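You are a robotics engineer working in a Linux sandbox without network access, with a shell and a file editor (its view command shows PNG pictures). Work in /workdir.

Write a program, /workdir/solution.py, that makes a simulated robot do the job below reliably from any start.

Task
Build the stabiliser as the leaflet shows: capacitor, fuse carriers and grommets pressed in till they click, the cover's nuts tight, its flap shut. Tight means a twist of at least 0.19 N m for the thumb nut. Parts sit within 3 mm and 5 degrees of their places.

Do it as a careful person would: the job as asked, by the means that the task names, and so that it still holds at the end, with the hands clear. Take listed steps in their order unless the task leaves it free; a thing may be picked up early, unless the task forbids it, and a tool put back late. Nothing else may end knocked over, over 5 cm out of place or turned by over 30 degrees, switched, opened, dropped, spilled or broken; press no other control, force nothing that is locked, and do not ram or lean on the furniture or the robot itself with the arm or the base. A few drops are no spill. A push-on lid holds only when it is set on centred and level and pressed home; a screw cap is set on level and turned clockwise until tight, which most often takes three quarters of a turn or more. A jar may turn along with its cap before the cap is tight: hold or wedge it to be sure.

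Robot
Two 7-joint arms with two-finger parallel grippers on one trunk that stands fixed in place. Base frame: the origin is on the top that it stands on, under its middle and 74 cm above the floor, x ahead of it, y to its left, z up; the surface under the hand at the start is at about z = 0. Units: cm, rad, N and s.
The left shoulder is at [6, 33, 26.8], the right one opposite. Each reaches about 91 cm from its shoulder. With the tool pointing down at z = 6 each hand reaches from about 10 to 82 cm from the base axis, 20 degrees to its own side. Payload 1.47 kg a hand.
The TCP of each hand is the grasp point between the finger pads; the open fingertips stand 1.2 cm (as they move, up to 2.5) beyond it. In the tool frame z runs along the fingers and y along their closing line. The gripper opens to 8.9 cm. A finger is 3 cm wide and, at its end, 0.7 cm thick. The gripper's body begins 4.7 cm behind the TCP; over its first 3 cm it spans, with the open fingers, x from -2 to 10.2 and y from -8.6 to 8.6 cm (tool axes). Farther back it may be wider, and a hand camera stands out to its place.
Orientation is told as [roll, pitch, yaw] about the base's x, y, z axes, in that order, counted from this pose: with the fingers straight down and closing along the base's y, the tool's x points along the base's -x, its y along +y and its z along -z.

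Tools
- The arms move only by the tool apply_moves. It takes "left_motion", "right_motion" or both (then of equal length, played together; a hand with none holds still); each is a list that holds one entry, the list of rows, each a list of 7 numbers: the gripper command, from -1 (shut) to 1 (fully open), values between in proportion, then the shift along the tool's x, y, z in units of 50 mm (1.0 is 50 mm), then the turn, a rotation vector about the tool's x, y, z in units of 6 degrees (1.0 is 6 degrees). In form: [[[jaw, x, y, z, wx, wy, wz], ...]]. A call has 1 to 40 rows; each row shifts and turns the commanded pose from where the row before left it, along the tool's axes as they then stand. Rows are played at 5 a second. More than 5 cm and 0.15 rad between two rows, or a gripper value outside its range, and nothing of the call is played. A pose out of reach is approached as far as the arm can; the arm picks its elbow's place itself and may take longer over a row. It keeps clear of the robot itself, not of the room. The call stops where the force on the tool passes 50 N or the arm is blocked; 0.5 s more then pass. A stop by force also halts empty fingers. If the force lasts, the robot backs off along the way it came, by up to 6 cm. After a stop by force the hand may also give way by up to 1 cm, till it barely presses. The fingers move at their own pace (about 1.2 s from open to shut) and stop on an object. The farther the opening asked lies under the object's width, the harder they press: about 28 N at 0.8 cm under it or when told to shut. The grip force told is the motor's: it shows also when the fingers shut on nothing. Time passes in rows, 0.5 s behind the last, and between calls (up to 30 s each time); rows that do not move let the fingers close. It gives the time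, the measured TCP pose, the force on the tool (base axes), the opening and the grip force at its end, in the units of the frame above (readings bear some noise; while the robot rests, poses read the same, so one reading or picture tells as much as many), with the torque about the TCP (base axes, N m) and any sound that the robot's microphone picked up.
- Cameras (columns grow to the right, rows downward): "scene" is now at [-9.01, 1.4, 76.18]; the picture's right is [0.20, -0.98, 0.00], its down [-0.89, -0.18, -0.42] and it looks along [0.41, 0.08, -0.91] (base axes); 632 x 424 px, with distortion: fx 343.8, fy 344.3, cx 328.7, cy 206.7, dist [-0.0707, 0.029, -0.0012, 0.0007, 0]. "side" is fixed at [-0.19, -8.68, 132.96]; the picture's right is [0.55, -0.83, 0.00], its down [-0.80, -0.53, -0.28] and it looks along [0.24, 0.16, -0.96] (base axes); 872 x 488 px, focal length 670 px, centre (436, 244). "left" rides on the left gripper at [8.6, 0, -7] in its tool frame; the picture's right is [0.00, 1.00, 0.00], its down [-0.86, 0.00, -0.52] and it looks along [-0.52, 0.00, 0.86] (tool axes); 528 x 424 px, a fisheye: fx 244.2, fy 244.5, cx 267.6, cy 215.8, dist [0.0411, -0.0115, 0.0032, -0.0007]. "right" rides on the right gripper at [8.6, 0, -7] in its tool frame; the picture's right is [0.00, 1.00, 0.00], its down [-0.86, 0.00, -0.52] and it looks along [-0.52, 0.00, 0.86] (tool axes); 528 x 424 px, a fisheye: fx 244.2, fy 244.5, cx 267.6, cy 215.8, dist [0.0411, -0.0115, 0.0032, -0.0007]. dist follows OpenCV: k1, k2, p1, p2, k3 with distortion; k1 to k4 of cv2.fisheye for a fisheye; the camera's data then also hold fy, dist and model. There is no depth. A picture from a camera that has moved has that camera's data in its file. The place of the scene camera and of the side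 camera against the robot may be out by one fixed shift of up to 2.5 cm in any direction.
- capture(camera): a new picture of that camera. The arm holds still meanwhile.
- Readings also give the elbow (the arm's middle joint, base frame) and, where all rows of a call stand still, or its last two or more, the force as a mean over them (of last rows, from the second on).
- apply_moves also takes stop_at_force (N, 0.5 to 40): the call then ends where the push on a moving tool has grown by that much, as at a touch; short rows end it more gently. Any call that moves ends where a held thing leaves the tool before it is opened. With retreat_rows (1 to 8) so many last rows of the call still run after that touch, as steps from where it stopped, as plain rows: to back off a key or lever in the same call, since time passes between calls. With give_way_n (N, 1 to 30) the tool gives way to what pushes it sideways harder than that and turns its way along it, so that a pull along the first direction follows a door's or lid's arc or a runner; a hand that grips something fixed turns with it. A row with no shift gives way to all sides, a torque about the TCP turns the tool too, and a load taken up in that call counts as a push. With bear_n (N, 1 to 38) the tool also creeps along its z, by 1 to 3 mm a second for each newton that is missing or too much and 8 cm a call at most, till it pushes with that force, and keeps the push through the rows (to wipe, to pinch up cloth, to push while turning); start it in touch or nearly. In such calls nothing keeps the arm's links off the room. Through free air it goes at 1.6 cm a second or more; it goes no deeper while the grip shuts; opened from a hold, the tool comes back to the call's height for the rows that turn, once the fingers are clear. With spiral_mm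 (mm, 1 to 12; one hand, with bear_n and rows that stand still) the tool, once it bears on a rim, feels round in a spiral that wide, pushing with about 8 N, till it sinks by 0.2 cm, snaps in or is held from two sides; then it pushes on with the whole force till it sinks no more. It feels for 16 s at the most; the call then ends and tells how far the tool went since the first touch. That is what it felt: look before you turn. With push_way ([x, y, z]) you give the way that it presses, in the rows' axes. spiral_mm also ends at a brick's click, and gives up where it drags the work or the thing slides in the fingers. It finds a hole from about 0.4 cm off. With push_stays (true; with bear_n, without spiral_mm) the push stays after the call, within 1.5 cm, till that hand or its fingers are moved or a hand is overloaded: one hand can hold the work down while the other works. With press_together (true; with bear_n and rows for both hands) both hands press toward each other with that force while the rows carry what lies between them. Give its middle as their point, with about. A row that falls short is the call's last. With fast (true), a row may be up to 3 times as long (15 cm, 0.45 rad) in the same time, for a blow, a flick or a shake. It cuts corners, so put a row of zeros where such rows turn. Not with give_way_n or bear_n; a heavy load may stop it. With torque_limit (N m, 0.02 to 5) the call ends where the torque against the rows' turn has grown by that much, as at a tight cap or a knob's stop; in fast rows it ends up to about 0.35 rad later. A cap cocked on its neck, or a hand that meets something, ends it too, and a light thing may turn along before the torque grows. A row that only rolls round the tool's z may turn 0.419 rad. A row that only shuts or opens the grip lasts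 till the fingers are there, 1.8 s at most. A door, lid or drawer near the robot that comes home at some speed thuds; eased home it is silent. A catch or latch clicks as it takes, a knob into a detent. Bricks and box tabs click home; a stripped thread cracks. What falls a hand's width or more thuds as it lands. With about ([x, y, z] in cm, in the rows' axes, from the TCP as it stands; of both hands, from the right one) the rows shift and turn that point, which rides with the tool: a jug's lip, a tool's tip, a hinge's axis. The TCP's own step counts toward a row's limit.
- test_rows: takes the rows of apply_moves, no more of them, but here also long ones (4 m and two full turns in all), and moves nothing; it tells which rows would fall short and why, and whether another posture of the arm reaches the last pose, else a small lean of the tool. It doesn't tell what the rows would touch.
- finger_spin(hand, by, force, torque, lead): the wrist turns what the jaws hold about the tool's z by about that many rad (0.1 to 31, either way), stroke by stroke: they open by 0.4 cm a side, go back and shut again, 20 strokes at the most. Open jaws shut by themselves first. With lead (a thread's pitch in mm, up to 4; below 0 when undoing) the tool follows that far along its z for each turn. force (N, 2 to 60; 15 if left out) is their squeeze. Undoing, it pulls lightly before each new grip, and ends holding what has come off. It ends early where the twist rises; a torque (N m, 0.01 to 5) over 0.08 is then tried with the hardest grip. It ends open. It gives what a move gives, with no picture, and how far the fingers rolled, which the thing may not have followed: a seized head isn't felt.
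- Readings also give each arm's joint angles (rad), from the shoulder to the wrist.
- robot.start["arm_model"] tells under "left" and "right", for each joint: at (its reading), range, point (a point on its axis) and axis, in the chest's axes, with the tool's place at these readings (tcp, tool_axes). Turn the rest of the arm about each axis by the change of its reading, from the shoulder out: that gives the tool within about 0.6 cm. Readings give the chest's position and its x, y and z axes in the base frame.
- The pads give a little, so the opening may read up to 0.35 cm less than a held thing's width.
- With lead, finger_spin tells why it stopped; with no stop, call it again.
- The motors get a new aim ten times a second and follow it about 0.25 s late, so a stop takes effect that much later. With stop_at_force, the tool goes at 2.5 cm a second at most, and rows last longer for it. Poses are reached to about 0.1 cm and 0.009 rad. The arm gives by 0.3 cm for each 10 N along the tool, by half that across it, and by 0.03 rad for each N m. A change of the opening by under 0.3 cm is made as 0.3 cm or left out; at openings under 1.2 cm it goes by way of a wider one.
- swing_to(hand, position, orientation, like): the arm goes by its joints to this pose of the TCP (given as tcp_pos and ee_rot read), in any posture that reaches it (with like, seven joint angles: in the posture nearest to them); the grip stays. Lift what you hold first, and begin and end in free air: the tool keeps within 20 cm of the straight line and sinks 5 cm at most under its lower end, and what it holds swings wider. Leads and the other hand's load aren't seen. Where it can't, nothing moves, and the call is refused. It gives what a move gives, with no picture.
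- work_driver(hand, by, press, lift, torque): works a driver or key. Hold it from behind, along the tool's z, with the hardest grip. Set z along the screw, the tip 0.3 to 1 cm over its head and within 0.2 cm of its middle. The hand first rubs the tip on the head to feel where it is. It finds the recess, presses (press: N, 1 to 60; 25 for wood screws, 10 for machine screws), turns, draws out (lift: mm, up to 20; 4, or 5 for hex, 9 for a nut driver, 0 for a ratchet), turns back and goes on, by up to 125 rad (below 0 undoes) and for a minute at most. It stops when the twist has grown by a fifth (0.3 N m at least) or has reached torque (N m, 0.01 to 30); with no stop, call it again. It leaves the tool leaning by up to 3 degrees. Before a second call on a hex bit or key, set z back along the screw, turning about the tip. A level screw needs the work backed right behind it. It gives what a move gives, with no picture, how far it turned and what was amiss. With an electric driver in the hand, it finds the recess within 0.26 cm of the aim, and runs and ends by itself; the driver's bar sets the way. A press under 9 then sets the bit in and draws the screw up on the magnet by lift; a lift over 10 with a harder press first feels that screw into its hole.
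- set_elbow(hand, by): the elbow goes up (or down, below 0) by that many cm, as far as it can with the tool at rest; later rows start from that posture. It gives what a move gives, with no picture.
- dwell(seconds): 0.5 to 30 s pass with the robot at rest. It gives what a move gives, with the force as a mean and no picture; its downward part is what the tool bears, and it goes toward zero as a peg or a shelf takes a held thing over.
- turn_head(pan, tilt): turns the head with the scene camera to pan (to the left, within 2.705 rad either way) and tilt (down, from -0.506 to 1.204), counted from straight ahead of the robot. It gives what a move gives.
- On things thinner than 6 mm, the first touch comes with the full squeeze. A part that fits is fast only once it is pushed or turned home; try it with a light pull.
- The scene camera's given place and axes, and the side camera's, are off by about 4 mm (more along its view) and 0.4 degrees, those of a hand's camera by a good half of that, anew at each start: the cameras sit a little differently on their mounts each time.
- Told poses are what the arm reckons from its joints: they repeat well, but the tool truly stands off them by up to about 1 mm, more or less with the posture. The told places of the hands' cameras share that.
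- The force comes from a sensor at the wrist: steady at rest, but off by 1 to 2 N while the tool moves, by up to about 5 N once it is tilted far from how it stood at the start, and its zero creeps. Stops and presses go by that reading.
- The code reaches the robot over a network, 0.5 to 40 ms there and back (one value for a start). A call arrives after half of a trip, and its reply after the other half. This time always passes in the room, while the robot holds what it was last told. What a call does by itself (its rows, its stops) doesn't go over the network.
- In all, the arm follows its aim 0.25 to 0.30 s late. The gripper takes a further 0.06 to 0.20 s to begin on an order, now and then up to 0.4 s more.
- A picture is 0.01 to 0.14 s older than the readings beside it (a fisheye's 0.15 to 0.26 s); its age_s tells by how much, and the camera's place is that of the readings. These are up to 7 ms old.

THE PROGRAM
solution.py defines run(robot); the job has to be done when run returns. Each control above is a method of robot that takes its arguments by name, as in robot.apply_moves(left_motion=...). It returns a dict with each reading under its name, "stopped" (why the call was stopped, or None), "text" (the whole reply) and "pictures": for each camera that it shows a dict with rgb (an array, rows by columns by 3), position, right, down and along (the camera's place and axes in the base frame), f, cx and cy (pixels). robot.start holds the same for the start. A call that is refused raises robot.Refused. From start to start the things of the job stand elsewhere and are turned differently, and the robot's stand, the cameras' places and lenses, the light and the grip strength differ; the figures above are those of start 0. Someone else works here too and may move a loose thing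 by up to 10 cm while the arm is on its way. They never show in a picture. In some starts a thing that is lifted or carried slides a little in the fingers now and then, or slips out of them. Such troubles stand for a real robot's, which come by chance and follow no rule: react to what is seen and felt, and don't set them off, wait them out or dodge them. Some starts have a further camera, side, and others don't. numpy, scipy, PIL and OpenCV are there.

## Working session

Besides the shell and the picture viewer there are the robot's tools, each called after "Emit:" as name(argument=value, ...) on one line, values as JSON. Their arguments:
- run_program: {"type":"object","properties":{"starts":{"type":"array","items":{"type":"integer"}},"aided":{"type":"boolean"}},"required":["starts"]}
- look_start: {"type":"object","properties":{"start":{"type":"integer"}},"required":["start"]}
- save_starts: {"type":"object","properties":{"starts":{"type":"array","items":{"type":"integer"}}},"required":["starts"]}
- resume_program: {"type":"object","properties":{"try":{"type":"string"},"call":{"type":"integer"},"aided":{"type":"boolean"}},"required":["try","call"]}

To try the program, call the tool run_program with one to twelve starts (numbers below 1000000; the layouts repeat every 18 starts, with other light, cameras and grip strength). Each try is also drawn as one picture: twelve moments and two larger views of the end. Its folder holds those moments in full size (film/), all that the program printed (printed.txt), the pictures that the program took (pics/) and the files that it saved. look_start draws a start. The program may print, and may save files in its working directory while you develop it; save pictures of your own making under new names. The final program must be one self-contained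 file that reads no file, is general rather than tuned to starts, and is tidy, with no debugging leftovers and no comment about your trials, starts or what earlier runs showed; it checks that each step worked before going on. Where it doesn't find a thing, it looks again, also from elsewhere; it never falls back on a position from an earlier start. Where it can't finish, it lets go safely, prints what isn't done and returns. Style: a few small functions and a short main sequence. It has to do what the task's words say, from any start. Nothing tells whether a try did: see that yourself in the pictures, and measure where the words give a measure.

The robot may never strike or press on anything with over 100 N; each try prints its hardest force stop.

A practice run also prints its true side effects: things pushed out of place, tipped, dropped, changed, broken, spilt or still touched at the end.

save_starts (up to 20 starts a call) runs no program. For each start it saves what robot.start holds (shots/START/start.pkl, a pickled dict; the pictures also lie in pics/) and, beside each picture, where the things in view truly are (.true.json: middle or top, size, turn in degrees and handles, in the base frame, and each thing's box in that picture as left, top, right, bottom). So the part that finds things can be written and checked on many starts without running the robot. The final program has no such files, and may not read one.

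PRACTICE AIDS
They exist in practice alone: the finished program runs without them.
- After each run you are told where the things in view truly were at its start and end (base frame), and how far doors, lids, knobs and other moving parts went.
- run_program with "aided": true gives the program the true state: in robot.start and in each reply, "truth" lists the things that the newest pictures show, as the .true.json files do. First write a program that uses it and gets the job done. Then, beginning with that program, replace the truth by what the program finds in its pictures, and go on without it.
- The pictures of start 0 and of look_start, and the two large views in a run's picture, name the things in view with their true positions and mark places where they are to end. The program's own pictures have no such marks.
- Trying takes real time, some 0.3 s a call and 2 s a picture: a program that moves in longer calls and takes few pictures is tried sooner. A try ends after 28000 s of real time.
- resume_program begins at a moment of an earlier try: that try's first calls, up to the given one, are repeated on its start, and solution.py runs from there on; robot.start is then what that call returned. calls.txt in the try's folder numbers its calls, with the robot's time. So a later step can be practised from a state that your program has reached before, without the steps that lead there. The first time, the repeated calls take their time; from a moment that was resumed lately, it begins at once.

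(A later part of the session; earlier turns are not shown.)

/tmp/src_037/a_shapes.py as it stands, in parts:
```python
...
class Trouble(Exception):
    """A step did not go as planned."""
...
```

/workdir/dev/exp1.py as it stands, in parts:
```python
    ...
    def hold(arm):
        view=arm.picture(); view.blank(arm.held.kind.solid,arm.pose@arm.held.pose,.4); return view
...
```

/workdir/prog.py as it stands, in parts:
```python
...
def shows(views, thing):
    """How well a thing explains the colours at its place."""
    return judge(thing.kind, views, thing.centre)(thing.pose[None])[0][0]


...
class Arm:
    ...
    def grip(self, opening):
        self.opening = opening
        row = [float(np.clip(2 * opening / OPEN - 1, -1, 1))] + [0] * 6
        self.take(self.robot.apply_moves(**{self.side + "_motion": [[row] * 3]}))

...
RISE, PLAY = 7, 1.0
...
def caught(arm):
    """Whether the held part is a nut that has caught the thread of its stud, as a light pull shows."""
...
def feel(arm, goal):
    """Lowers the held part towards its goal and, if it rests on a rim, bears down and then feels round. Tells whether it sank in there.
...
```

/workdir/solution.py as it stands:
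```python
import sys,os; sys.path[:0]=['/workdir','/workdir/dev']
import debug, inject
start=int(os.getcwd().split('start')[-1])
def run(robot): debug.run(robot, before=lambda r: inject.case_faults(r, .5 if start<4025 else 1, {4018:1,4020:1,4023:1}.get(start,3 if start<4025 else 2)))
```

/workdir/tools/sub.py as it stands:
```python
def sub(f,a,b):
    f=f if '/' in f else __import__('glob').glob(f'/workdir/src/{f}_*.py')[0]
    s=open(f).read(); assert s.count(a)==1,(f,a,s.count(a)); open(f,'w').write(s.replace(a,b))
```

```bash
cd /workdir && PYTHONPATH=tools python - <<'EOF'
from sub import sub
sub('h', '''    """Whether the held part is a nut that has caught the thread of its stud, as a light pull shows."""
    if arm.held.kind is not nut:
        return False
''', '''    """Whether what the fingers hold is fast on the case, as a light pull shows."""
''')
sub('h', '''    if in_sight[0] and shows([view], part) < 0.15:''', '''    if in_sight[0] and shows([view], part) < 0.15 - 0.1 * room.setbacks:''')
sub('h', '''        raise Trouble("the nut is on its stud")''', '''        raise Trouble(f"the {kind.name} is caught in the case")''')
sub('h', '''        if feel(arm, goal) or caught(arm):''', '''        if feel(arm, goal) or kind is nut and caught(arm):''')
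sub('h', '''exact, graze = False, 0.08 * room.setbacks''', '''exact, graze = False, 0.08 * min(room.setbacks, 6)''')
sub('i', '''    """Lifts the hands clear, and sets down whatever they hold."""
    for arm in arms:
        if arm.pose[2, 3] < 16:
''', '''    """Lifts the hands clear: they let go of what they caught by mistake, and set down a part that they hold."""
    for arm in arms:
        if arm.pose[2, 3] < 16:
            if not arm.held and arm.width > arm.opening + 1:
                arm.grip(arm.width + PLAY)
''')
EOF
python tools/build.py && cat src/a_shapes.py src/b_parts.py src/c_pictures.py
```

```text
"""Builds the voltage stabiliser of the leaflet.

The hand cameras map the table and find each part by matching a small solid model to their
pictures. A part is then picked up, checked in the fingers and put in its place; one that lies
the wrong way up is first stood up on a free patch of table. Lengths are in cm, poses are 4 x 4
matrices, and most functions take whole stacks of poses at once.
"""
import contextlib
import functools
import itertools

import cv2
import numpy as np
from scipy import ndimage
from scipy.sparse.csgraph import dijkstra
from scipy.spatial import cKDTree
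from scipy.spatial.transform import Rotation


class Trouble(Exception):
    """A step did not go as planned."""


class NoWay(Trouble):
    """An arm cannot get to a pose."""


class Stuck(Exception):
    """The job cannot be finished."""


# ---------------------------------------------------------------------------- poses

inv = np.linalg.inv
norm = np.linalg.norm
DOWN = np.diag([-1.0, 1, -1, 1])
CUBE = np.array(list(itertools.product((-1, 1), repeat=3)))


def shift(x=0, y=0, z=0):
    offset = np.stack(np.broadcast_arrays(x, y, z), -1)
    pose = np.tile(np.eye(4), offset.shape[:-1] + (1, 1))
    pose[..., :3, 3] = offset
    return pose


def turn(axis, degrees):
    return nudge(np.radians(degrees)[..., None] * np.eye(6)[3 + "xyz".index(axis)])


def nudge(step):
    """The pose of a shift and a rotation vector, six numbers in all."""
    step = np.asarray(step, float)
    pose = shift(step[..., 0], step[..., 1], step[..., 2])
    pose[..., :3, :3] = Rotation.from_rotvec(step[..., 3:].reshape(-1, 3)).as_matrix().reshape(step.shape[:-1] + (3, 3))
    return pose


def step_of(pose):
    """The reverse of nudge."""
    spin = Rotation.from_matrix(pose[..., :3, :3].reshape(-1, 3, 3)).as_rotvec()
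    return np.concatenate([pose[..., :3, 3], spin.reshape(pose.shape[:-2] + (3,))], -1)


def chain(*stacks):
    """Every product of one pose from each stack."""
    result = np.eye(4)[None]
    for stack in stacks:
        result = (result[:, None] @ np.reshape(stack, (-1, 4, 4))).reshape(-1, 4, 4)
    return result


def place(pose, points):
    return np.asarray(points, float) @ np.swapaxes(pose[..., :3, :3], -1, -2) + pose[..., None, :3, 3]


def origin(pose):
    return pose[..., :3, 3]


def around(count):
    return turn("z", np.arange(count) * 360 / count)


# ---------------------------------------------------------------------------- shapes

def box(colour, x, y, z):
    return colour, *zip(x, y, z), False


def disc(colour, x, y, radius, z):
    return colour, (x - radius, y - radius, z[0]), (x + radius, y + radius, z[1]), True


def span(middle, half):
    return middle - half, middle + half


class Solid:
    """A shape made of boxes and upright cylinders. Of two colours named, the first is for faces that look up."""

    def __init__(self, *pieces):
        self.pieces = pieces
        colours, low, high, is_round = zip(*pieces)
        self.paints = np.array([name for colour in colours for name in (colour.split()[0], colour.split()[-1])] + ["shade"])
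        low, high = np.minimum(low, high), np.maximum(low, high)
        self.middle, self.half, self.round = (high + low) / 2, (high - low) / 2, np.array(is_round)
        self.corners = np.array(list(itertools.product(*zip(low.min(0), high.max(0)))))
        self.centre = self.corners.mean(0)

    def distance(self, points):
        """How far the points are outside the shape. Many points are taken by halves, to spare memory."""
        if len(points) > 1 and points.size > 3000:
            return np.concatenate([self.distance(half) for half in np.array_split(points, 2)])
        offset = abs(points[..., None, :] - self.middle)
        out = offset - self.half
        radial = norm(offset[..., :2], axis=-1, keepdims=True) - self.half[:, :1]
        out[..., :2] = np.where(self.round[:, None], radial * [1, 0] - [0, 99], out[..., :2])
        return (norm(np.maximum(out, 0), axis=-1) + np.minimum(out.max(-1), 0)).min(-1)

    def cast(self, poses, eye, rays):
        """How far each ray from the eye goes, and which paint it meets: see paints."""
        eye = place(inv(poses), [eye]).astype(np.float32)
        rays = (rays @ poses[..., :3, :3]).astype(np.float32) + 1e-9
        ways = np.moveaxis(rays, -1, 0).copy()
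        depth, piece = np.full(ways.shape[1:], 1e4, np.float32), np.full(ways.shape[1:], -1)
        for k, (middle, half) in enumerate(zip(np.float32(self.middle), np.float32(self.half))):
            offset = np.moveaxis(middle - eye, -1, 0)
            along, reach = offset / ways, (half / abs(ways.T)).T
            if self.round[k]:
                square = (ways[:2] ** 2).sum(0)
                along[:2] = (offset * ways)[:2].sum(0) / square
                chord = along[0] ** 2 + (half[0] ** 2 - (offset[:2] ** 2).sum(0)) / square
                reach[:2] = np.sign(chord) * np.sqrt(abs(chord))
            near, far = (along - reach).max(0), (along + reach).min(0)
            hit = (near < far) & (near < depth) & (near > 0)
            depth[hit], piece[hit] = near[hit], k
        normal = (eye + depth[..., None] * rays - self.middle[piece]) / self.half[piece]
        flat = abs(normal) >= abs(normal).max(-1, keepdims=True)
        flat[..., :2] |= self.round[piece][..., None] & (abs(normal[..., 2:]) < 0.99)
        flat[..., 2] &= ~flat[..., 0]
        upward = (normal * flat * poses[..., None, 2, :3]).sum(-1) > 0.5
        return depth, np.where(piece < 0, -1, 2 * piece + ~upward)

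    def support(self, centres, radii):
        """How far each set of balls has to rise to rest on the shape."""
        aside = norm(np.maximum(abs(centres[..., None, :2] - self.middle[:, :2]) - self.half[:, :2], 0), axis=-1) + 0.2
        tops = np.where(aside < radii[:, None], (self.middle + self.half)[:, 2] + np.sqrt(abs(radii[:, None] ** 2 - aside ** 2)), 0)
        return (np.maximum(tops.max(-1), radii) - centres[..., 2]).max(-1)

    def edges(self, spacing):
        """Short strokes along all edges, as their two ends."""
        lines = []
        for middle, half, is_round in zip(self.middle, self.half, self.round):
            rim = around(24)[:, :3, 0] if is_round else np.array([[1, 1, 0], [-1, 1, 0], [-1, -1, 0], [1, -1, 0]])
            top, foot = middle + half * (rim + [0, 0, 1]), middle + half * (rim - [0, 0, 1])
            lines += zip(top, np.roll(top, 1, 0))
            lines += [*zip(foot, np.roll(foot, 1, 0)), *zip(top, foot)] if half[2] > 0.03 or is_round else []
        stops = [np.linspace(a, b, int(norm(a - b) / spacing) + 2) for a, b in lines if norm(a - b) > 0.05]
        return np.vstack([points[:-1] for points in stops]), np.vstack([points[1:] for points in stops])

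    def balls(self, least=0.0):
        """Balls (x, y, z, radius) that fill the shape."""
        rows = []
        for middle, half in zip(self.middle, self.half):
            radius = max(half.min(), least)
            room = np.maximum(half - radius, 0)
            steps = [np.linspace(-r, r, int(np.ceil(1.3 * r / radius)) + 1) for r in room]
            rows += [[*(middle + offset), radius] for offset in itertools.product(*steps)]
        return np.array(rows)


def fingertip(opening):
    """How far the fingers reach beyond the TCP."""
    return np.sqrt(5.8 ** 2 - (opening / 2 - 0.8) ** 2) - 3.3


def gripper(opening):
    tip, pad = fingertip(opening), opening / 2
    fingers = [box("black", span(0, x), (side * (pad + near), side * (pad + far)), (tip - back, tip - front))
               for side in (-1, 1)
               for x, near, far, front, back in ((1.5, 0, 0.7, 0, 0.8), (1.5, 0, 1.25, 0.8, 4),
                                                 (1, 0.2, 3, 4, 6.4), (1, 1.3, 4.7, 6, 8.6))]
    return Solid(*fingers,
                 box("white", span(0, 3), span(0, 5.8), (-11, -4.4)), box("white", span(0, 4.3), span(0, 5.5), (-17, -9)),
                 box("white", (-6.6, -2.6), span(0, 2.6), (-13.6, -7.1)),
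                 box("black", (6.8, 11.2), span(0, 2.2), (-10.2, -5.8)), box("black", (3, 8.5), span(0, 1.9), (-13.3, -8.5)))
# ---------------------------------------------------------------------------- the parts

FUSES, NOTCHES, STUDS = (-2.1, -6.1), (1.4, 6.02), (-9.57, 9.57)
THREAD, PITCH = 0.6, 0.1
WALLS = [((-10.7, 10.7), (4.8, 5)), ((-10.7, -10.5), (-5, 5)), ((10.5, 10.7), (-5, 5)),
         ((-10.7, 0.56), (-5, -4.8)), ((2.24, 5.18), (-5, -4.8)), ((6.86, 10.7), (-5, -4.8))]
CASE = Solid(box("blue", span(0, 10.7), span(0, 5), (0, 0.8)), box("blue", (0, 7), (-5, -4.8), (0, 3.6)),
             *[box("rim blue", x, y, (0, 6.6)) for x, y in WALLS],
             box("shade", FUSES, span(0, 2.5), (0.3, 0.85)), *[box("white shade", span(x, 1.2), span(0, 2.5), (0.3, 3.4)) for x in FUSES],
             *[box("shade", span(x, 0.175), span(y, 0.556), (3.4, 3.41)) for x in FUSES for y in (-1.4, 1.4)],
             *[box("blue", span(x, 0.9), span(0, 0.9), (0, 6.57)) for x in STUDS],
             *[disc("any", x, 0, 0.25, (6.57, 8.2)) for x in STUDS],
             box("any", span(2.3, 2.25), span(2.3, 1.1), (0.3, 4.95)), box("any", (0.8, 3.8), (0.1, 4.5), (1, 4.2)),
             disc("any", 6.8, 1.4, 1.65, (0.3, 2.27)))
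OPEN_FLAP = [box("any", span(-4, 3.75), y, z) for y, z in (((3.1, 4.2), (0.8, 3)), ((3.9, 5), (3, 5.2)), ((4.6, 5.8), (5.2, 7.3)))]
COVER = Solid(*[box("white shade", x, span(0, 5.2), (0.65, 0.8)) for x in ((-0.1, 10.95), (-10.95, -7.9))],
              *[box("white shade", (-7.9, -0.1), (3.32 * side, 5.2 * side), (0.65, 0.8)) for side in (-1, 1)],
              *[box("any", span(0, 10.95), (5.05 * side, 5.2 * side), (0, 0.65)) for side in (-1, 1)],
              *[box("any", (10.8 * side, 10.95 * side), span(0, 5.2), (0, 0.65)) for side in (-1, 1)],
              box("black soot", span(0.8, 0.55), span(0, 3), (3, 4.2)),
              *[box("any", span(0.8, 0.4), span(y, 0.4), (0.8, 3)) for y in (-2.5, 2.5)],
              *OPEN_FLAP, box("any", span(-4, 0.7), (5, 6.6), (4.8, 6.3)),
              *[disc("any", x, 0, 0.7, (0.8, 1.2)) for x in STUDS],
              *[box("shade", span(5 + 2.39 * column, 1), span(0.757 * row, 0.13), (0.8, 0.81))
                for column in (-1, 0, 1) for row in np.arange(-4.5, 5)])
CAPACITOR = Solid(disc("navy teal", 0, 0, 1.37, (0.05, 4.45)), *[disc("steel shade", 0, 0, 1.33, z) for z in ((0, 0.05), (4.45, 4.5))])
CARRIER = Solid(box("brown umber", span(0, 0.97), span(0, 2.27), (1.13, 3.47)),
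                *[box("brass olive", span(0, 0.1), span(y, 0.5), (0, 1.13)) for y in (-1.4, 1.4)])
GROMMET = Solid(*[box("black soot", span(0, 1.2), (0.2 * side, 0.63 * side), (0, 2.4)) for side in (-1, 1)],
                box("soot", span(0, 0.82), span(0, 0.2), (0.38, 2.38)), box("black soot", span(0, 0.82), span(0, 0.2), (2.38, 2.4)))
NUT = Solid(disc("brass olive", 0, 0, 1.24, (0.4, 1.4)), disc("brass olive", 0, 0, 0.65, (0, 0.4)), disc("shade", 0, 0, 0.33, (-0.01, 1.41)))


def grips(width, *ways, frame=np.eye(4)):
    """Ways to hold a part, as its width and the tool's pose on it. Each way names the tool's lean and where the fingertips are."""
    return [(width, frame @ shift(x, 0, z) @ turn("y", lean) @ DOWN @ turn("z", roll) @ shift(z=-fingertip(width)))
            for lean, x, z in ways for roll in (0, 180)]


class Kind:
    """A kind of thing: its shape, its telling colours with their heights, and how it may lie and be held.

    Its turns leave it as it is. Its entry is how far it stays above its seat if it misses, how much deeper it surely
    goes if not, and the force to feel that with."""

    def __init__(self, name, solid, signs, lying=(), turns=around(1), holds=(), stands=(0,), lean=45, entry=None):
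        self.name, self.solid, self.signs, self.turns, self.holds = name, solid, signs, turns, holds
        self.lean, self.entry, self.size = lean, entry, norm(solid.corners[0] - solid.centre)
        self.rough = Solid(*[piece for piece, half in zip(solid.pieces, np.sort(solid.half)) if half[1] * half[2] > 0.004 * self.size ** 2])
        self.strokes = [shape.edges(0.1 * self.size ** 0.6) for shape in (solid, self.rough)]
        self.rests, self.stands = self.on_table([("y", 0), *lying]), self.on_table([("y", angle) for angle in stands])

    def on_table(self, ways):
        centred = np.array([turn(*way) for way in ways]) @ shift(*-self.solid.centre)
        return shift(z=-place(centred, self.solid.corners)[..., 2].min(1)) @ centred

    def fit_cost(self, grip):
        return 0 if -grip[2, 2] > np.cos(np.radians(self.lean + 1)) else np.inf

    def joined(self, part, seat):
        """This kind with a part in it."""
        pieces = [(colour if part is cover else "any", low + origin(seat), high + origin(seat), is_round)
                  for colour, low, high, is_round in part.solid.pieces]
        signs, holds = ([("white", 6.8)], [(width, seat @ grip) for width, grip in part.holds]) if part is cover else (self.signs, self.holds)
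        return Kind(self.name, Solid(*self.solid.pieces, *pieces), signs, holds=holds)


class Thing:
    def __init__(self, kind, pose, raised=False):
        self.kind, self.pose, self.raised = kind, pose, raised

    @property
    def centre(self):
        return place(self.pose, [self.kind.solid.centre])[0]


ACROSS = turn("z", 90)
case = Kind("case", CASE, [("blue", 3)], holds=[hold for x, y in ((2, 4.9), (-4, 4.9), (-2, -4.9))
                                               for hold in grips(0.2, (0, 0, 4.8), (25, 0, 5), (-25, 0, 5), frame=shift(x, y))])
cover = Kind("cover", COVER, [("white", 1.5)], entry=(1.55, 1.1, 4),
             holds=grips(1.08, (0, 0, 2.6), (20, -0.3, 2.5), (-20, 0.3, 2.5), (-33, 0.5, 2.6), (-45, 0.7, 2.7), frame=shift(0.8) @ ACROSS))
capacitor = Kind("capacitor", CAPACITOR, [("steel", 4.5), ("navy", 2.2)], [("y", 90)], chain(around(24), [shift(), shift(z=4.5) @ DOWN]),
                 grips(2.76, (0, 0, 2.8), (20, -0.2, 2.8), (45, 0, 2.6)), entry=(1.47, 0.7, 5))
carrier = Kind("fuse carrier", CARRIER, [("brown", 1.6)], [("y", 90), ("y", 180), ("x", 90)], around(2),
               grips(4.6, (0, 0, 1.5), (20, 0, 1.9), (35, 0.4, 2.1), (45, 0.3, 2.35), (57, 0.1, 2.3), (70, -0.2, 2.3), (90, -0.7, 2.3),
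                     (110, -0.2, 2.3), (123, 0.1, 2.3), (130, 0.25, 2.15), (180, 0, 3.1))
               + grips(2, (0, 0, 1.5), (45, 0.3, 2.3), (135, 0.3, 2.25), frame=ACROSS)
               + grips(3.47, (0, 0, -0.7), (45, 0.3, 0.3), frame=shift(z=1.735) @ turn("y", 90) @ ACROSS), [90], entry=(1.1, 0.3, 8))
grommet = Kind("grommet", GROMMET, [("black", 1.4)], [("x", 90)], around(2),
               grips(1.27, (0, 0, 0.7), (20, -0.1, 0.9), (33, -0.1, 1.1), (45, 0.1, 1.3))
               + grips(2.4, (0, 0, 0.7), (25, 0, 0.9), (45, 0.6, 1.3), frame=ACROSS), lean=33, entry=(3.3, 1.3, 5))
nut = Kind("thumb nut", NUT, [("brass", 1.1)], [("y", 90), ("y", 180)], around(12),
           grips(2.48, (0, 0, 0.3), (15, -0.3, 0.65), (30, -0.6, 1), (45, -0.6, 1.3), (85, -0.6, 1.7), (120, -0.8, -0.05)),
           [0, 25, 100], lean=0, entry=(1.27, 0.4, 3))
# ---------------------------------------------------------------------------- pictures

class View:
    """A picture with its camera. Colours are told as logarithms, against the green of the table, and with how burnt out they are."""

    def __init__(self, picture, tool=None, opening=0.0, mount=np.eye(4)):
        self.told = shift(*picture["position"])
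        axes = np.transpose([picture["right"], picture["down"], picture["along"]])
        self.told[:3, :3] = Rotation.from_matrix(axes).as_matrix()
        self.pose, self.tool = self.told @ mount, tool
        self.focus = np.array([picture["f"], picture.get("fy", picture["f"])])
        self.centre = np.array([picture["cx"], picture["cy"]])
        self.bend, self.fisheye = picture.get("dist", np.zeros(5)), picture.get("model") == "fisheye"
        self.rgb = np.asarray(picture["rgb"], np.float32)
        self.size = np.array(self.rgb.shape[1::-1])
        smooth = np.log(cv2.GaussianBlur(self.rgb, (0, 0), 0.8) + 8)
        self.clear = np.ones(self.rgb.shape[:2], bool)
        if tool is not None:
            column, row = np.meshgrid(*map(np.arange, self.size)) - self.centre[:, None, None]
            self.clear = (np.hypot(column, row) <= 265) & (row <= 138)
            self.blank(Solid(*gripper(opening).pieces[:8]), tool, [0.15, 0.03, 0.1])
        self.table = self.table_colour(smooth[self.clear][::7])
        self.colour = np.float32(np.dstack([(smooth - self.table) @ TONES.T, np.clip(2 * smooth.mean(2) - 10.1, 0, 1)]))
        self.usual, self.depth = density(self.colour, "table") * (1 - self.colour[..., 3]), np.full(self.clear.shape, 1e4, np.float32)
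        self.green = (abs(self.colour[..., 1]) < 0.06) & (abs(self.colour[..., 2]) < 0.08) & self.clear & (abs(self.colour[..., 0] + 0.1) < 0.7)

    def blank(self, solid, pose, margin=0.2):
        """Leaves out the pixels that a shape hides."""
        mask = self.clear.astype(np.uint8)
        for middle, half in zip(solid.middle, solid.half):
            outline = self.project(place(pose, middle + (half + margin) * CUBE))
            cv2.fillConvexPoly(mask, cv2.convexHull(outline.round().astype(np.int32)), 0)
        self.clear = mask > 0

    def expect(self, thing):
        """Takes a known thing, in place of the table, as the background against which others show. Returns the view."""
        rays, towards = self.rays(np.indices(self.size).T), thing.centre - origin(self.pose)
        near = norm(np.cross(rays, towards), axis=-1) < thing.kind.size
        (self.depth[near],), (paint,) = thing.kind.solid.cast(thing.pose[None], origin(self.pose), rays[near])
        names = np.full(near.shape, "", object)
        names[near] = np.where(paint < 0, "", thing.kind.solid.paints[paint])
        for name in set(names[near]) - {""}:
            alike = (name, "black", "soot") if name in ("any", "shade") else (name,)
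            self.usual[names == name] = np.max([density(self.colour[names == name], key) for key in alike], 0)
        return self

    def table_colour(self, pixels):
        tone = pixels @ TONES.T
        green = np.array([4.4, 0.16, 0.05])
        for width in (0.09, 0.06, 0.05, 0.05):
            pick = norm((tone - green)[:, 1:] * [1.7, 1], axis=1) < width
            green = np.median(tone[pick], 0) if pick.sum() > 100 else green
        return inv(TONES) @ green

    def project(self, points):
        """Pixels of points; what lies behind the camera goes far outside the picture."""
        local = (points - origin(self.pose)) @ self.pose[:3, :3]
        off_axis = np.hypot(local[..., 0], local[..., 1]) + 1e-9
        angle = np.arctan2(off_axis, local[..., 2])
        k, r = self.bend, angle if self.fisheye else np.tan(np.minimum(angle, 1.5))
        s = r * r
        r = r * (1 + s * (k[0] + s * (k[1] + s * (k[2] + s * k[3]))) if self.fisheye else 1 + s * (k[0] + s * k[1]))
        return local[..., :2] * (np.where(angle < 1.2, r, 9) / off_axis)[..., None] * self.focus + self.centre

    def rays(self, pixels):
        """Directions of a hand camera's pixels."""
        flat = (pixels - self.centre) / self.focus
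        angle = r = norm(flat, axis=-1, keepdims=True) + 1e-9
        for _ in range(6):
            angle = r / np.polyval([*self.bend[::-1], 1], angle * angle)
        return np.concatenate([flat / r * np.sin(angle), np.cos(angle)], -1) @ self.pose[:3, :3].T

    def read(self, image, pixels):
        """The image's values at the nearest pixels, zero outside it."""
        inside = ((pixels >= 0) & (pixels < self.size - 1)).all(-1)
        index = np.where(inside[..., None], pixels + 0.5, 0).astype(int)
        values = image[index[..., 1], index[..., 0]]
        values[~inside] = 0
        return values


TONES = np.array([[1 / 3, 1 / 3, 1 / 3], [-0.5, 1, -0.5], [0.5, 0, -0.5]], np.float32)
GREY = np.array([-0.14, 0], np.float32)
# Brightness, greenness and warmth; their spreads; and the brightness at which glare has washed the colour out.
COLOURS = {"table": (-0.2, 0, 0, 0.55, 0.035, 0.04, 9), "white": (0.85, -0.137, -0.005, 0.25, 0.025, 0.025, 9),
           "blue": (-0.3, -0.105, -0.115, 0.5, 0.03, 0.03, 9), "rim": (0.7, -0.11, -0.09, 0.45, 0.04, 0.06, 9),
           "steel": (0.7, -0.14, -0.025, 0.35, 0.025, 0.035, 9), "grey": (0, -0.1, 0, 0.45, 0.05, 0.04, 9),
           "black": (-0.55, -0.15, -0.022, 0.3, 0.028, 0.025, 9), "soot": (-1.2, -0.1, -0.01, 0.38, 0.05, 0.03, 9),
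           "navy": (-0.2, -0.2, -0.32, 0.45, 0.06, 0.09, 0.9), "teal": (-0.45, -0.12, -0.17, 0.35, 0.05, 0.11, 9),
           "brown": (-0.15, -0.25, 0.28, 0.45, 0.035, 0.055, 0.6), "umber": (-0.8, -0.12, 0.19, 0.35, 0.07, 0.1, 9),
           "brass": (0.15, 0.245, 0.6, 0.65, 0.065, 0.1, 9), "olive": (-0.55, 0.13, 0.3, 0.35, 0.11, 0.2, 9),
           "shade": (-0.9, 0, 0.2, 0.7, 0.2, 0.35, 9), "any": (0, -0.12, 0, 1, 0.08, 0.25, 9)}


def likeness(colours, name):
    """From 0 to 1, how much the colours are like the named one. The brighter they are, the more it may be washed out."""
    mean, spread, glare = np.split(np.float32(COLOURS[name]), [3, 6])
    offset, wash = (colours[..., :3] - mean) / spread, np.insert(GREY - mean[1:], 0, 0) / spread
    most = np.clip(colours[..., :1] + 1 - glare, colours[..., 3:] * (name != "table"), 1)
    offset -= wash * np.clip((offset * wash).sum(-1, keepdims=True) / (wash @ wash), 0, most)
    return (1 + (offset ** 2).sum(-1) / 12) ** -4


def density(colours, name):
    return likeness(colours, name) / np.float32(np.prod(COLOURS[name][3:6]))


def evidence(colours, usual, name):
    """From -1 to 1, how much the colours speak for the named one and against the usual background and the clutter on it."""
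    doubt = 0.05 if name in ("white", "blue", "steel", "black", "navy", "brown", "brass") else 0.3
    return np.log(doubt + np.minimum(density(colours, name) / (usual + 12), 15)) / 3
```

```bash
cd /workdir && cat src/e_room.py src/g_look.py; cat tools/build.py
```

```text
# ---------------------------------------------------------------------------- the room

CELL, MIDDLE = 0.5, np.array([30, 0, 0])
FLOOR = np.stack(np.meshgrid(np.arange(-3, 72, CELL), np.arange(-80, 80, CELL), [0.0], indexing="ij"), -1)[:, :, 0]
LEVELS = np.array([0.3, 1, 1.7, 2.5, 3.5, 4.7, 6, 7.5, 9, 12, 15, 18, 21, 24, 28])
MAST = Solid(disc("black", 0, 0, 6, (0, 2)), box("black", (-4, 5), span(0, 4), (0, 12)),
             box("black", (-6, 3), span(0, 3), (0, 70)), box("black", (-16, 0), span(0, 9), (66, 90)))


def crease(views, along, across, axis):
    """The first place across at which a dark line runs over the green: the foot of a wall, or None."""
    grid = np.zeros((len(across), len(along), 3))
    grid[..., axis], grid[..., 1 - axis] = across[:, None], along
    dips = []
    for view in views:
        pixels = view.project(grid)
        light = np.where(view.read((view.colour[..., 1] > -0.12) & view.clear, pixels), view.read(view.colour[..., 0], pixels), np.nan)
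        dips.append(np.roll(light, 5, 0) + np.roll(light, -5, 0) - 2 * light)
    dips = np.ma.masked_invalid(np.hstack(dips)[5:-5])
    depth = np.where(dips.count(1) > 20, np.ma.median(dips, 1).filled(0), 0)
    first = np.argmax(depth > 0.3)
    return across[5 + first + depth[first:first + 8].argmax()] if depth[first] > 0.3 else None


def footprint(solid, pose):
    """How far each cell of the floor is from lying under a shape, and the height of the shape."""
    near = norm(FLOOR - place(pose, [solid.centre]) * [1, 1, 0], axis=-1) < norm(solid.corners[0] - solid.centre) + 3
    top, distance = min(place(pose, solid.corners)[:, 2].max(), 13), np.full(near.shape, np.inf)
    columns = FLOOR[near][:, None] + np.outer(np.arange(0.5, top, 0.5), [0, 0, 1])
    distance[near] = solid.distance(place(inv(pose), columns)).min(1)
    return distance, top


class Room:
    """What the arms have to keep clear of: walls, known things, and a height map of all the rest."""

    def __init__(self):
        self.right, self.back = -99.0, 99.0
        self.fixtures, self.unit, self.seated, self.heard = [MAST], None, {}, ""
        self.setbacks, self.random = 0, np.random.default_rng(0)
        self.redraw([])

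    def whim(self):
        """A random cost that grows with the setbacks, so that a choice that failed is not simply repeated."""
        return self.random.random() * min(self.setbacks, 3) / 3

    def redraw(self, views):
        """Starts the height map afresh from these views."""
        self.views = views
        self.free = np.zeros(FLOOR.shape[:2] + LEVELS.shape, bool)
        self.carve(*views)

    def join(self, name, kind, seat):
        """Counts a seated part as part of the case. The cover leaves a new view of the table behind."""
        self.unit.kind = self.unit.kind.joined(kind, seat)
        self.seated[name], self.heard = (kind, seat), ""
        if kind is cover:
            self.views = []

    def find_walls(self, views, doubt):
        right = crease(views, np.arange(-2, 65, 0.5), np.arange(-40, -100, -0.4), 1)
        back = crease(views, np.arange(-70, -25, 0.5), np.arange(55, 100, 0.4), 0)
        self.right = self.right if right is None else right + doubt
        self.back = self.back if back is None else back - doubt

    def carve(self, *views):
        """Frees the space through which the views see bare table."""
        for view in views:
            bare = ndimage.binary_erosion(view.green)
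            for k, z in enumerate(LEVELS):
                self.free[..., k] |= view.read(bare, view.project(FLOOR + [0, 0, z]))
        self.index()

    def clear(self, solid, pose, margin):
        """Takes a thing of known shape out of the height map."""
        distance, top = footprint(solid, pose)
        self.free[ndimage.binary_fill_holes(distance < margin)] = True
        self.free[(distance < 4) & (self.height <= 2.5 * top)] |= LEVELS >= max(top - 1.5, 6)
        self.index()

    def mark(self, solid, pose):
        """Puts a thing of known shape into the height map."""
        distance, top = footprint(solid, pose)
        self.free[distance < 0.3] &= LEVELS > top
        self.index()

    def index(self):
        """Works out the heights, without lone specks, and a tree of their surface."""
        self.height = ndimage.grey_opening(np.where(self.free.any(2), LEVELS[self.free.argmax(2)], LEVELS[-1]) * ~self.free[..., 0], 2)
        lower = ndimage.minimum_filter(self.height, 3)
        skin = [FLOOR[(self.height >= z) & (lower < z) | (self.height == z)] + [0, 0, z] for z in LEVELS]
        self.tree = cKDTree(np.vstack(skin + [[[0, 0, -9]]]))

    def wall_distance(self, centres):
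        return np.minimum(centres[..., 1] - self.right, self.back - centres[..., 0])

    def give_way(self, centres, radii):
        """Takes the side wall to be nearer than thought if an arm was stopped close to it."""
        reach = (centres[:, 1] - radii).min()
        if reach < self.right + 5:
            self.right = max(self.right, reach) + 1.5

    def gap(self, centres, radii):
        """The least clearance of each set of balls, up to 3 cm."""
        near = np.minimum(np.minimum(centres[..., 2], self.wall_distance(centres)), radii + 3)
        low = centres[..., 2] - radii < LEVELS[-1] + 3
        near[low] = np.minimum(near[low], self.tree.query(centres[low], distance_upper_bound=radii.max() + 3)[0])
        for solid, pose in [(solid, np.eye(4)) for solid in self.fixtures] + ([(self.unit.kind.solid, self.unit.pose)] if self.unit else []):
            local = place(inv(pose), centres)
            close = norm(np.maximum(abs(local - solid.centre) - solid.corners[-1] + solid.centre, 0), axis=-1) < near
            if close.any():
                near[close] = np.minimum(near[close], solid.distance(local[close]))
        return (near - radii).min(-1)

    def hides(self, point, eyes):
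        """Whether something stands between a point and each of the eyes."""
        ways = (eyes - point) / norm(eyes - point, axis=1, keepdims=True)
        points = point + ways[:, None] * np.arange(1, 18, 0.5)[:, None]
        hidden = self.gap(points[:, 10:], np.array([0.5])) < 0
        if self.unit and not self.in_case(point):
            hidden |= self.unit.kind.solid.distance(place(inv(self.unit.pose), points[:, 4:])).min(1) < 1
        return hidden

    def in_case(self, point):
        """Whether a point is within the outline of the case."""
        return (abs(place(inv(self.unit.pose), [point])[0, :2]) < [10.9, 5.3]).all()
# ---------------------------------------------------------------------------- looking and finding

SURVEY = {"left": [(28, 10), (40, 34), (22, 28), (12, 10), (42, 8)],
          "right": [(28, -12), (44, -20), (46, -44), (28, -42), (12, -16)]}
# How far a fit may shift and turn things, and a camera on its mount.
FLAT = np.array([1, 1, 0.002, 0.0002, 0.0002, 0.3])
LOOSE = np.array([1, 1, 0.7, 0.1, 0.1, 0.3])
MOUNT = np.array([0.2, 0.2, 0.3, 0.004, 0.004, 0.004])


def wake(robot):
    """Finds the walls with the head camera and chooses where each arm waits."""
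    room = Room()
    arms = [Arm(robot, side, room) for side in ("left", "right")]
    arms[0].other, arms[1].other = arms[::-1]
    robot.turn_head(pan=-0.6, tilt=1.05)
    room.find_walls([View(reply["pictures"]["scene"]) for reply in (robot.start, robot.capture(camera="scene"))], 2.5)
    for arm in arms:
        arm.line(shift(z=max(35 - arm.pose[2, 3], 0)) @ arm.pose, OPEN)
        arm.home = arm.joints
    for arm in arms:
        places = shift(arm.points[0, 0] + np.array([[20], [28]]), arm.points[0, 1] * np.array([1, 1.25]), 50)
        joints, cost = arm.postures(chain(places, around(8), DOWN))
        arm.home = joints[cost.argmin()]
    return arms


def first_of(plans):
    """Carries out the cheapest plan that works. A plan is a cost, an arm, a goal, a posture and whatever else."""
    plans = [plan for plan in plans if np.isfinite(plan[0])]
    costs = np.array([plan[0] + 2 * plan[1].room.whim() for plan in plans])
    for _ in plans[:12]:
        plan = plans[costs.argmin()]
        with contextlib.suppress(NoWay):
            plan[1].travel(*plan[2:4])
            return plan
        costs += [np.inf if other is plan else (other[1] is plan[1]) / (0.3 + norm(other[3] - plan[3])) for other in plans]
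    raise NoWay("no arm can get there")


def look(arms, point, distances=(19, 25, 32), pitches=(0, 12, 23, 34, 45), apart=()):
    """Takes a picture of a point in plain sight: from above, or else from a side unlike those of the views in apart."""
    room, plans = arms[0].room, []
    turned = chain(around(12), turn("y", np.array(pitches)), DOWN)
    sight = (turned @ arms[0].eye @ turn("x", 8))[:, :3, 2]
    sameness = 2 * norm(sight[:, :2], axis=1) * (not apart)
    for view in apart:
        swing = np.arccos(np.clip(sight @ (point - origin(view.pose)) / norm(point - origin(view.pose)), -1, 1))
        roll = np.arccos(np.clip(turned[:, :3, 1] @ view.tool[:3, 1], -1, 1))
        sameness += 4 * np.maximum(0, 0.7 - swing) + 2 * np.maximum(0, 1.5 - roll) - 6 * sight[:, 2] / len(apart)
    for arm, distance in itertools.product(arms, distances):
        eyes, hand = point - distance * sight, arm.hand()
        goals = shift(*(eyes - origin(turned @ arm.eye)).T) @ turned
        free = np.flatnonzero(room.gap(place(goals, hand[:, :3]), hand[:, 3]) > 1.5)
        if len(free):
            joints, cost = arm.postures(goals[free])
            cost += 0.12 * distance + 3 * room.hides(point, eyes[free]) + sameness[free] + 1.5 * (not arm.other.parked)
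            plans += [(cost[k], arm, goals[free[k]], joints[k]) for k in np.argsort(cost)[:4]]
    view = first_of(plans)[1].picture()
    room.carve(view)
    return view


def candidates(room, kind, views, places):
    """How well and where the views show loose things of a kind near these places, apart from the robot itself."""
    for spot in places:
        _, quality, pose = match(kind, best_views(kind, views, spot), spot)[0]
        centre = Thing(kind, pose).centre
        on_robot = any(solid.distance(centre[None])[0] < 0.35 * kind.size for solid in room.fixtures)
        if quality > 0.18 and not on_robot and (kind is cover or not room.in_case(centre)):
            yield quality, centre


def flush_edge(pose, view):
    """A standing grommet's true pose, told from above: its top edge is flush, while the others have a dark groove."""
    def tone(x, y):
        return view.read(view.colour[..., :3], view.project(origin(pose @ shift(x, y, 2.4)))).mean(0) * [1, 3, 3]
    along = np.linspace(-0.5, 0.5, 7)
    middle = min((tone(along, y) for y in (-0.07, 0, 0.07)), key=lambda colour: colour[0])
    if min(tone(along, y)[0] for y in (-0.42, 0.42)) < middle[0] + 0.14:
        return pose
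    top = min((-1, 1), key=lambda end: norm(tone(end * np.array([0.95, 1.05]), 0) - middle))
    return pose @ shift(z=1.2) @ turn("y", 90 * top) @ shift(z=-1.2)


def examine(kind, views, spot):
    """Fits a thing closely: flat on the table unless it clearly lies on something."""
    flat, raised = match(kind, views, spot), match(kind, views, spot, np.arange(0.5, 7 if kind is cover else 3))
    perched = kind is cover or kind is carrier and flat[0][2][2, 2] > 0.9 or raised[0][0] > 1.15 * flat[0][0]
    matches = raised if perched else flat
    fits = [(quality, *refine(kind, pose, views, LOOSE if perched else FLAT))
            for score, quality, pose in matches if score >= 0.85 * matches[0][0]]
    quality, pose, share, _ = max(fits, key=lambda fit: fit[2], default=(0, None, 0, None))
    if quality + share > 0.92:
        return Thing(kind, flush_edge(pose, views[0]) if kind is grommet and pose[2, 2] > 0.7 else pose, perched)


def search_table(arms, kind, spot):
    """Looks for a part near a spot, from two sides. Returns it, or None, and the views."""
    room, distances = arms[0].room, np.array([17, 23, 30]) + 0.7 * kind.size
    views = [look(arms, spot, distances).expect(room.unit)]
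    seen = candidates(room, kind, views, [spot, *(other for other in spots(kind, views, 4) if norm(other - spot) < 12)])
    spot = min(seen, key=lambda sight: norm(sight[1] - spot) - 20 * sight[0], default=(0, spot))[1]
    views.append(look(arms, spot, distances, apart=views).expect(room.unit))
    thing = examine(kind, views, spot)
    return (thing if thing and (kind is cover or not room.in_case(thing.centre)) else None), views


def locate(unit, views):
    """Corrects the pose of the case from pictures."""
    pose, share, _ = refine(unit.kind, unit.pose, views, FLAT, reaches=(9, 6, 3, 2, 2))
    if share < 0.45:
        raise Trouble("the case is not where it was")
    unit.pose = pose


def look_inside(arms):
    """Takes pictures of both halves of the case, and corrects its pose from them."""
    unit = arms[0].room.unit
    views = [look(arms, point, (20, 26)) for point in place(unit.pose, [[-5, 0, 4], [5, 0, 4]])]
    locate(unit, views)
    return views


def search_case(arms, kind):
    """Looks for a part that has fallen into the case or on to it. Returns it, or None, and the views."""
    room, unit = arms[0].room, arms[0].room.unit
    if kind is cover:
        return search_table(arms, kind, unit.centre + [0, 0, 4])
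    views = [view.expect(unit) for view in look_inside(arms)]
    for view, (other, seat) in itertools.product(views, room.seated.values()):
        if other is kind:
            view.blank(kind.solid, unit.pose @ seat, 0.3)
    fits = [match(kind, views, spot, ground=unit)[0] for view in views for spot in strays(kind, view)]
    _, quality, pose = max(fits, key=lambda fit: fit[0] * max(fit[1], 0), default=(0, 0, None))
    return (Thing(kind, pose, True) if quality > 0.3 else None), views


def find(arms, kind, near=None):
    """Finds a loose part: near a given spot, or where the survey hints at one, or in the case.

    After a setback the case is searched first, as a part that fell into it may be in the way of its twin."""
    room = arms[0].room
    leads = [(1, near)] if near is not None else list(candidates(room, kind, room.views, spots(kind, room.views, 6)))
    merits = np.array([quality - 0.08 * rank + 0.3 * room.whim() for rank, (quality, _) in enumerate(leads)])
    searches = [functools.partial(search_table, arms, kind, leads[k][1]) for k in np.argsort(-merits)[:3]]
    searches.insert(0 if room.setbacks % 2 and near is None else (merits > 0.4).sum() or 1, functools.partial(search_case, arms, kind))
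    for search in searches:
        with contextlib.suppress(NoWay):
            thing, views = search()
            if thing:
                room.clear(kind.solid, thing.pose, 0.9)
                return thing, views
    raise Trouble(f"no {kind.name} is to be seen")


def survey(arms):
    """Maps the table from above with both hand cameras, and finds the case on it. After setbacks it looks farther afield."""
    room, views = arms[0].room, []
    kind = room.unit.kind if room.unit else case
    for arm in arms:
        for point in np.array(SURVEY[arm.side]):
            x, y = point + 0.5 * room.whim() * (point - MIDDLE[:2])
            with contextlib.suppress(NoWay):
                views.append(look([arm], np.array([x, max(y, room.right + 12), 0]), (34, 44), (23, 38)))
    room.find_walls(views, 0.5)
    room.redraw(views)
    guesses = [Thing(kind, match(kind, best_views(kind, views, spot), spot)[0][2]) for spot in spots(kind, views, 3)]
    fits = [refine(kind, guess.pose, best_views(kind, views, guess.centre), FLAT) for guess in [*guesses, room.unit] if guess]
    pose, share, _ = max(fits, key=lambda fit: fit[1], default=(None, 0, None))
    if share > 0.33:
        room.unit = Thing(kind, pose)
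    if not room.unit:
        raise Trouble("the case is nowhere to be seen")
    room.clear(kind.solid, room.unit.pose, 1.3)
    for solid in room.fixtures:
        room.clear(solid, np.eye(4), 1)
    for view in views:
        view.expect(room.unit)


def calibrate(arm):
    """Finds how the hand's camera sits on its mount, by looking at the case from three sides."""
    unit, views = arm.room.unit, []
    for _ in range(3):
        views.append(look([arm], unit.centre, (24, 30, 38), apart=views))
    pose, share, mount = refine(unit.kind, unit.pose, views, FLAT, mount=MOUNT, reaches=(8, 6, 3, 2, 2))
    if share < 0.55:
        raise Trouble("the case is not where it was")
    unit.pose, arm.mount, arm.calibrated = pose, arm.mount @ mount, True
import glob
open('/workdir/prog.py','w').write('\n\n'.join(open(f).read() for f in sorted(glob.glob('/workdir/src/*.py'))))
```

```bash
cd /workdir && python tools/build.py && cp prog.py solution.py && cp prog.py final_041.py && python -m pyflakes solution.py 2>&1 | head; python -c "import solution; print('ok')"; grep -n "print\|open(\|pickle\|truth\|debug" solution.py; md5sum solution.py
```

```text
python3.13: No module named pyflakes
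ok
582:def footprint(solid, pose):
633:        distance, top = footprint(solid, pose)
640:        distance, top = footprint(solid, pose)
1652:        print(f"Stopped: {reason}. Not done:", *(f"{name}," for name in PARTS if name not in room.seated), "flap.")
a0f7c0818df42c1b39abd5e821d7b866  solution.py
```

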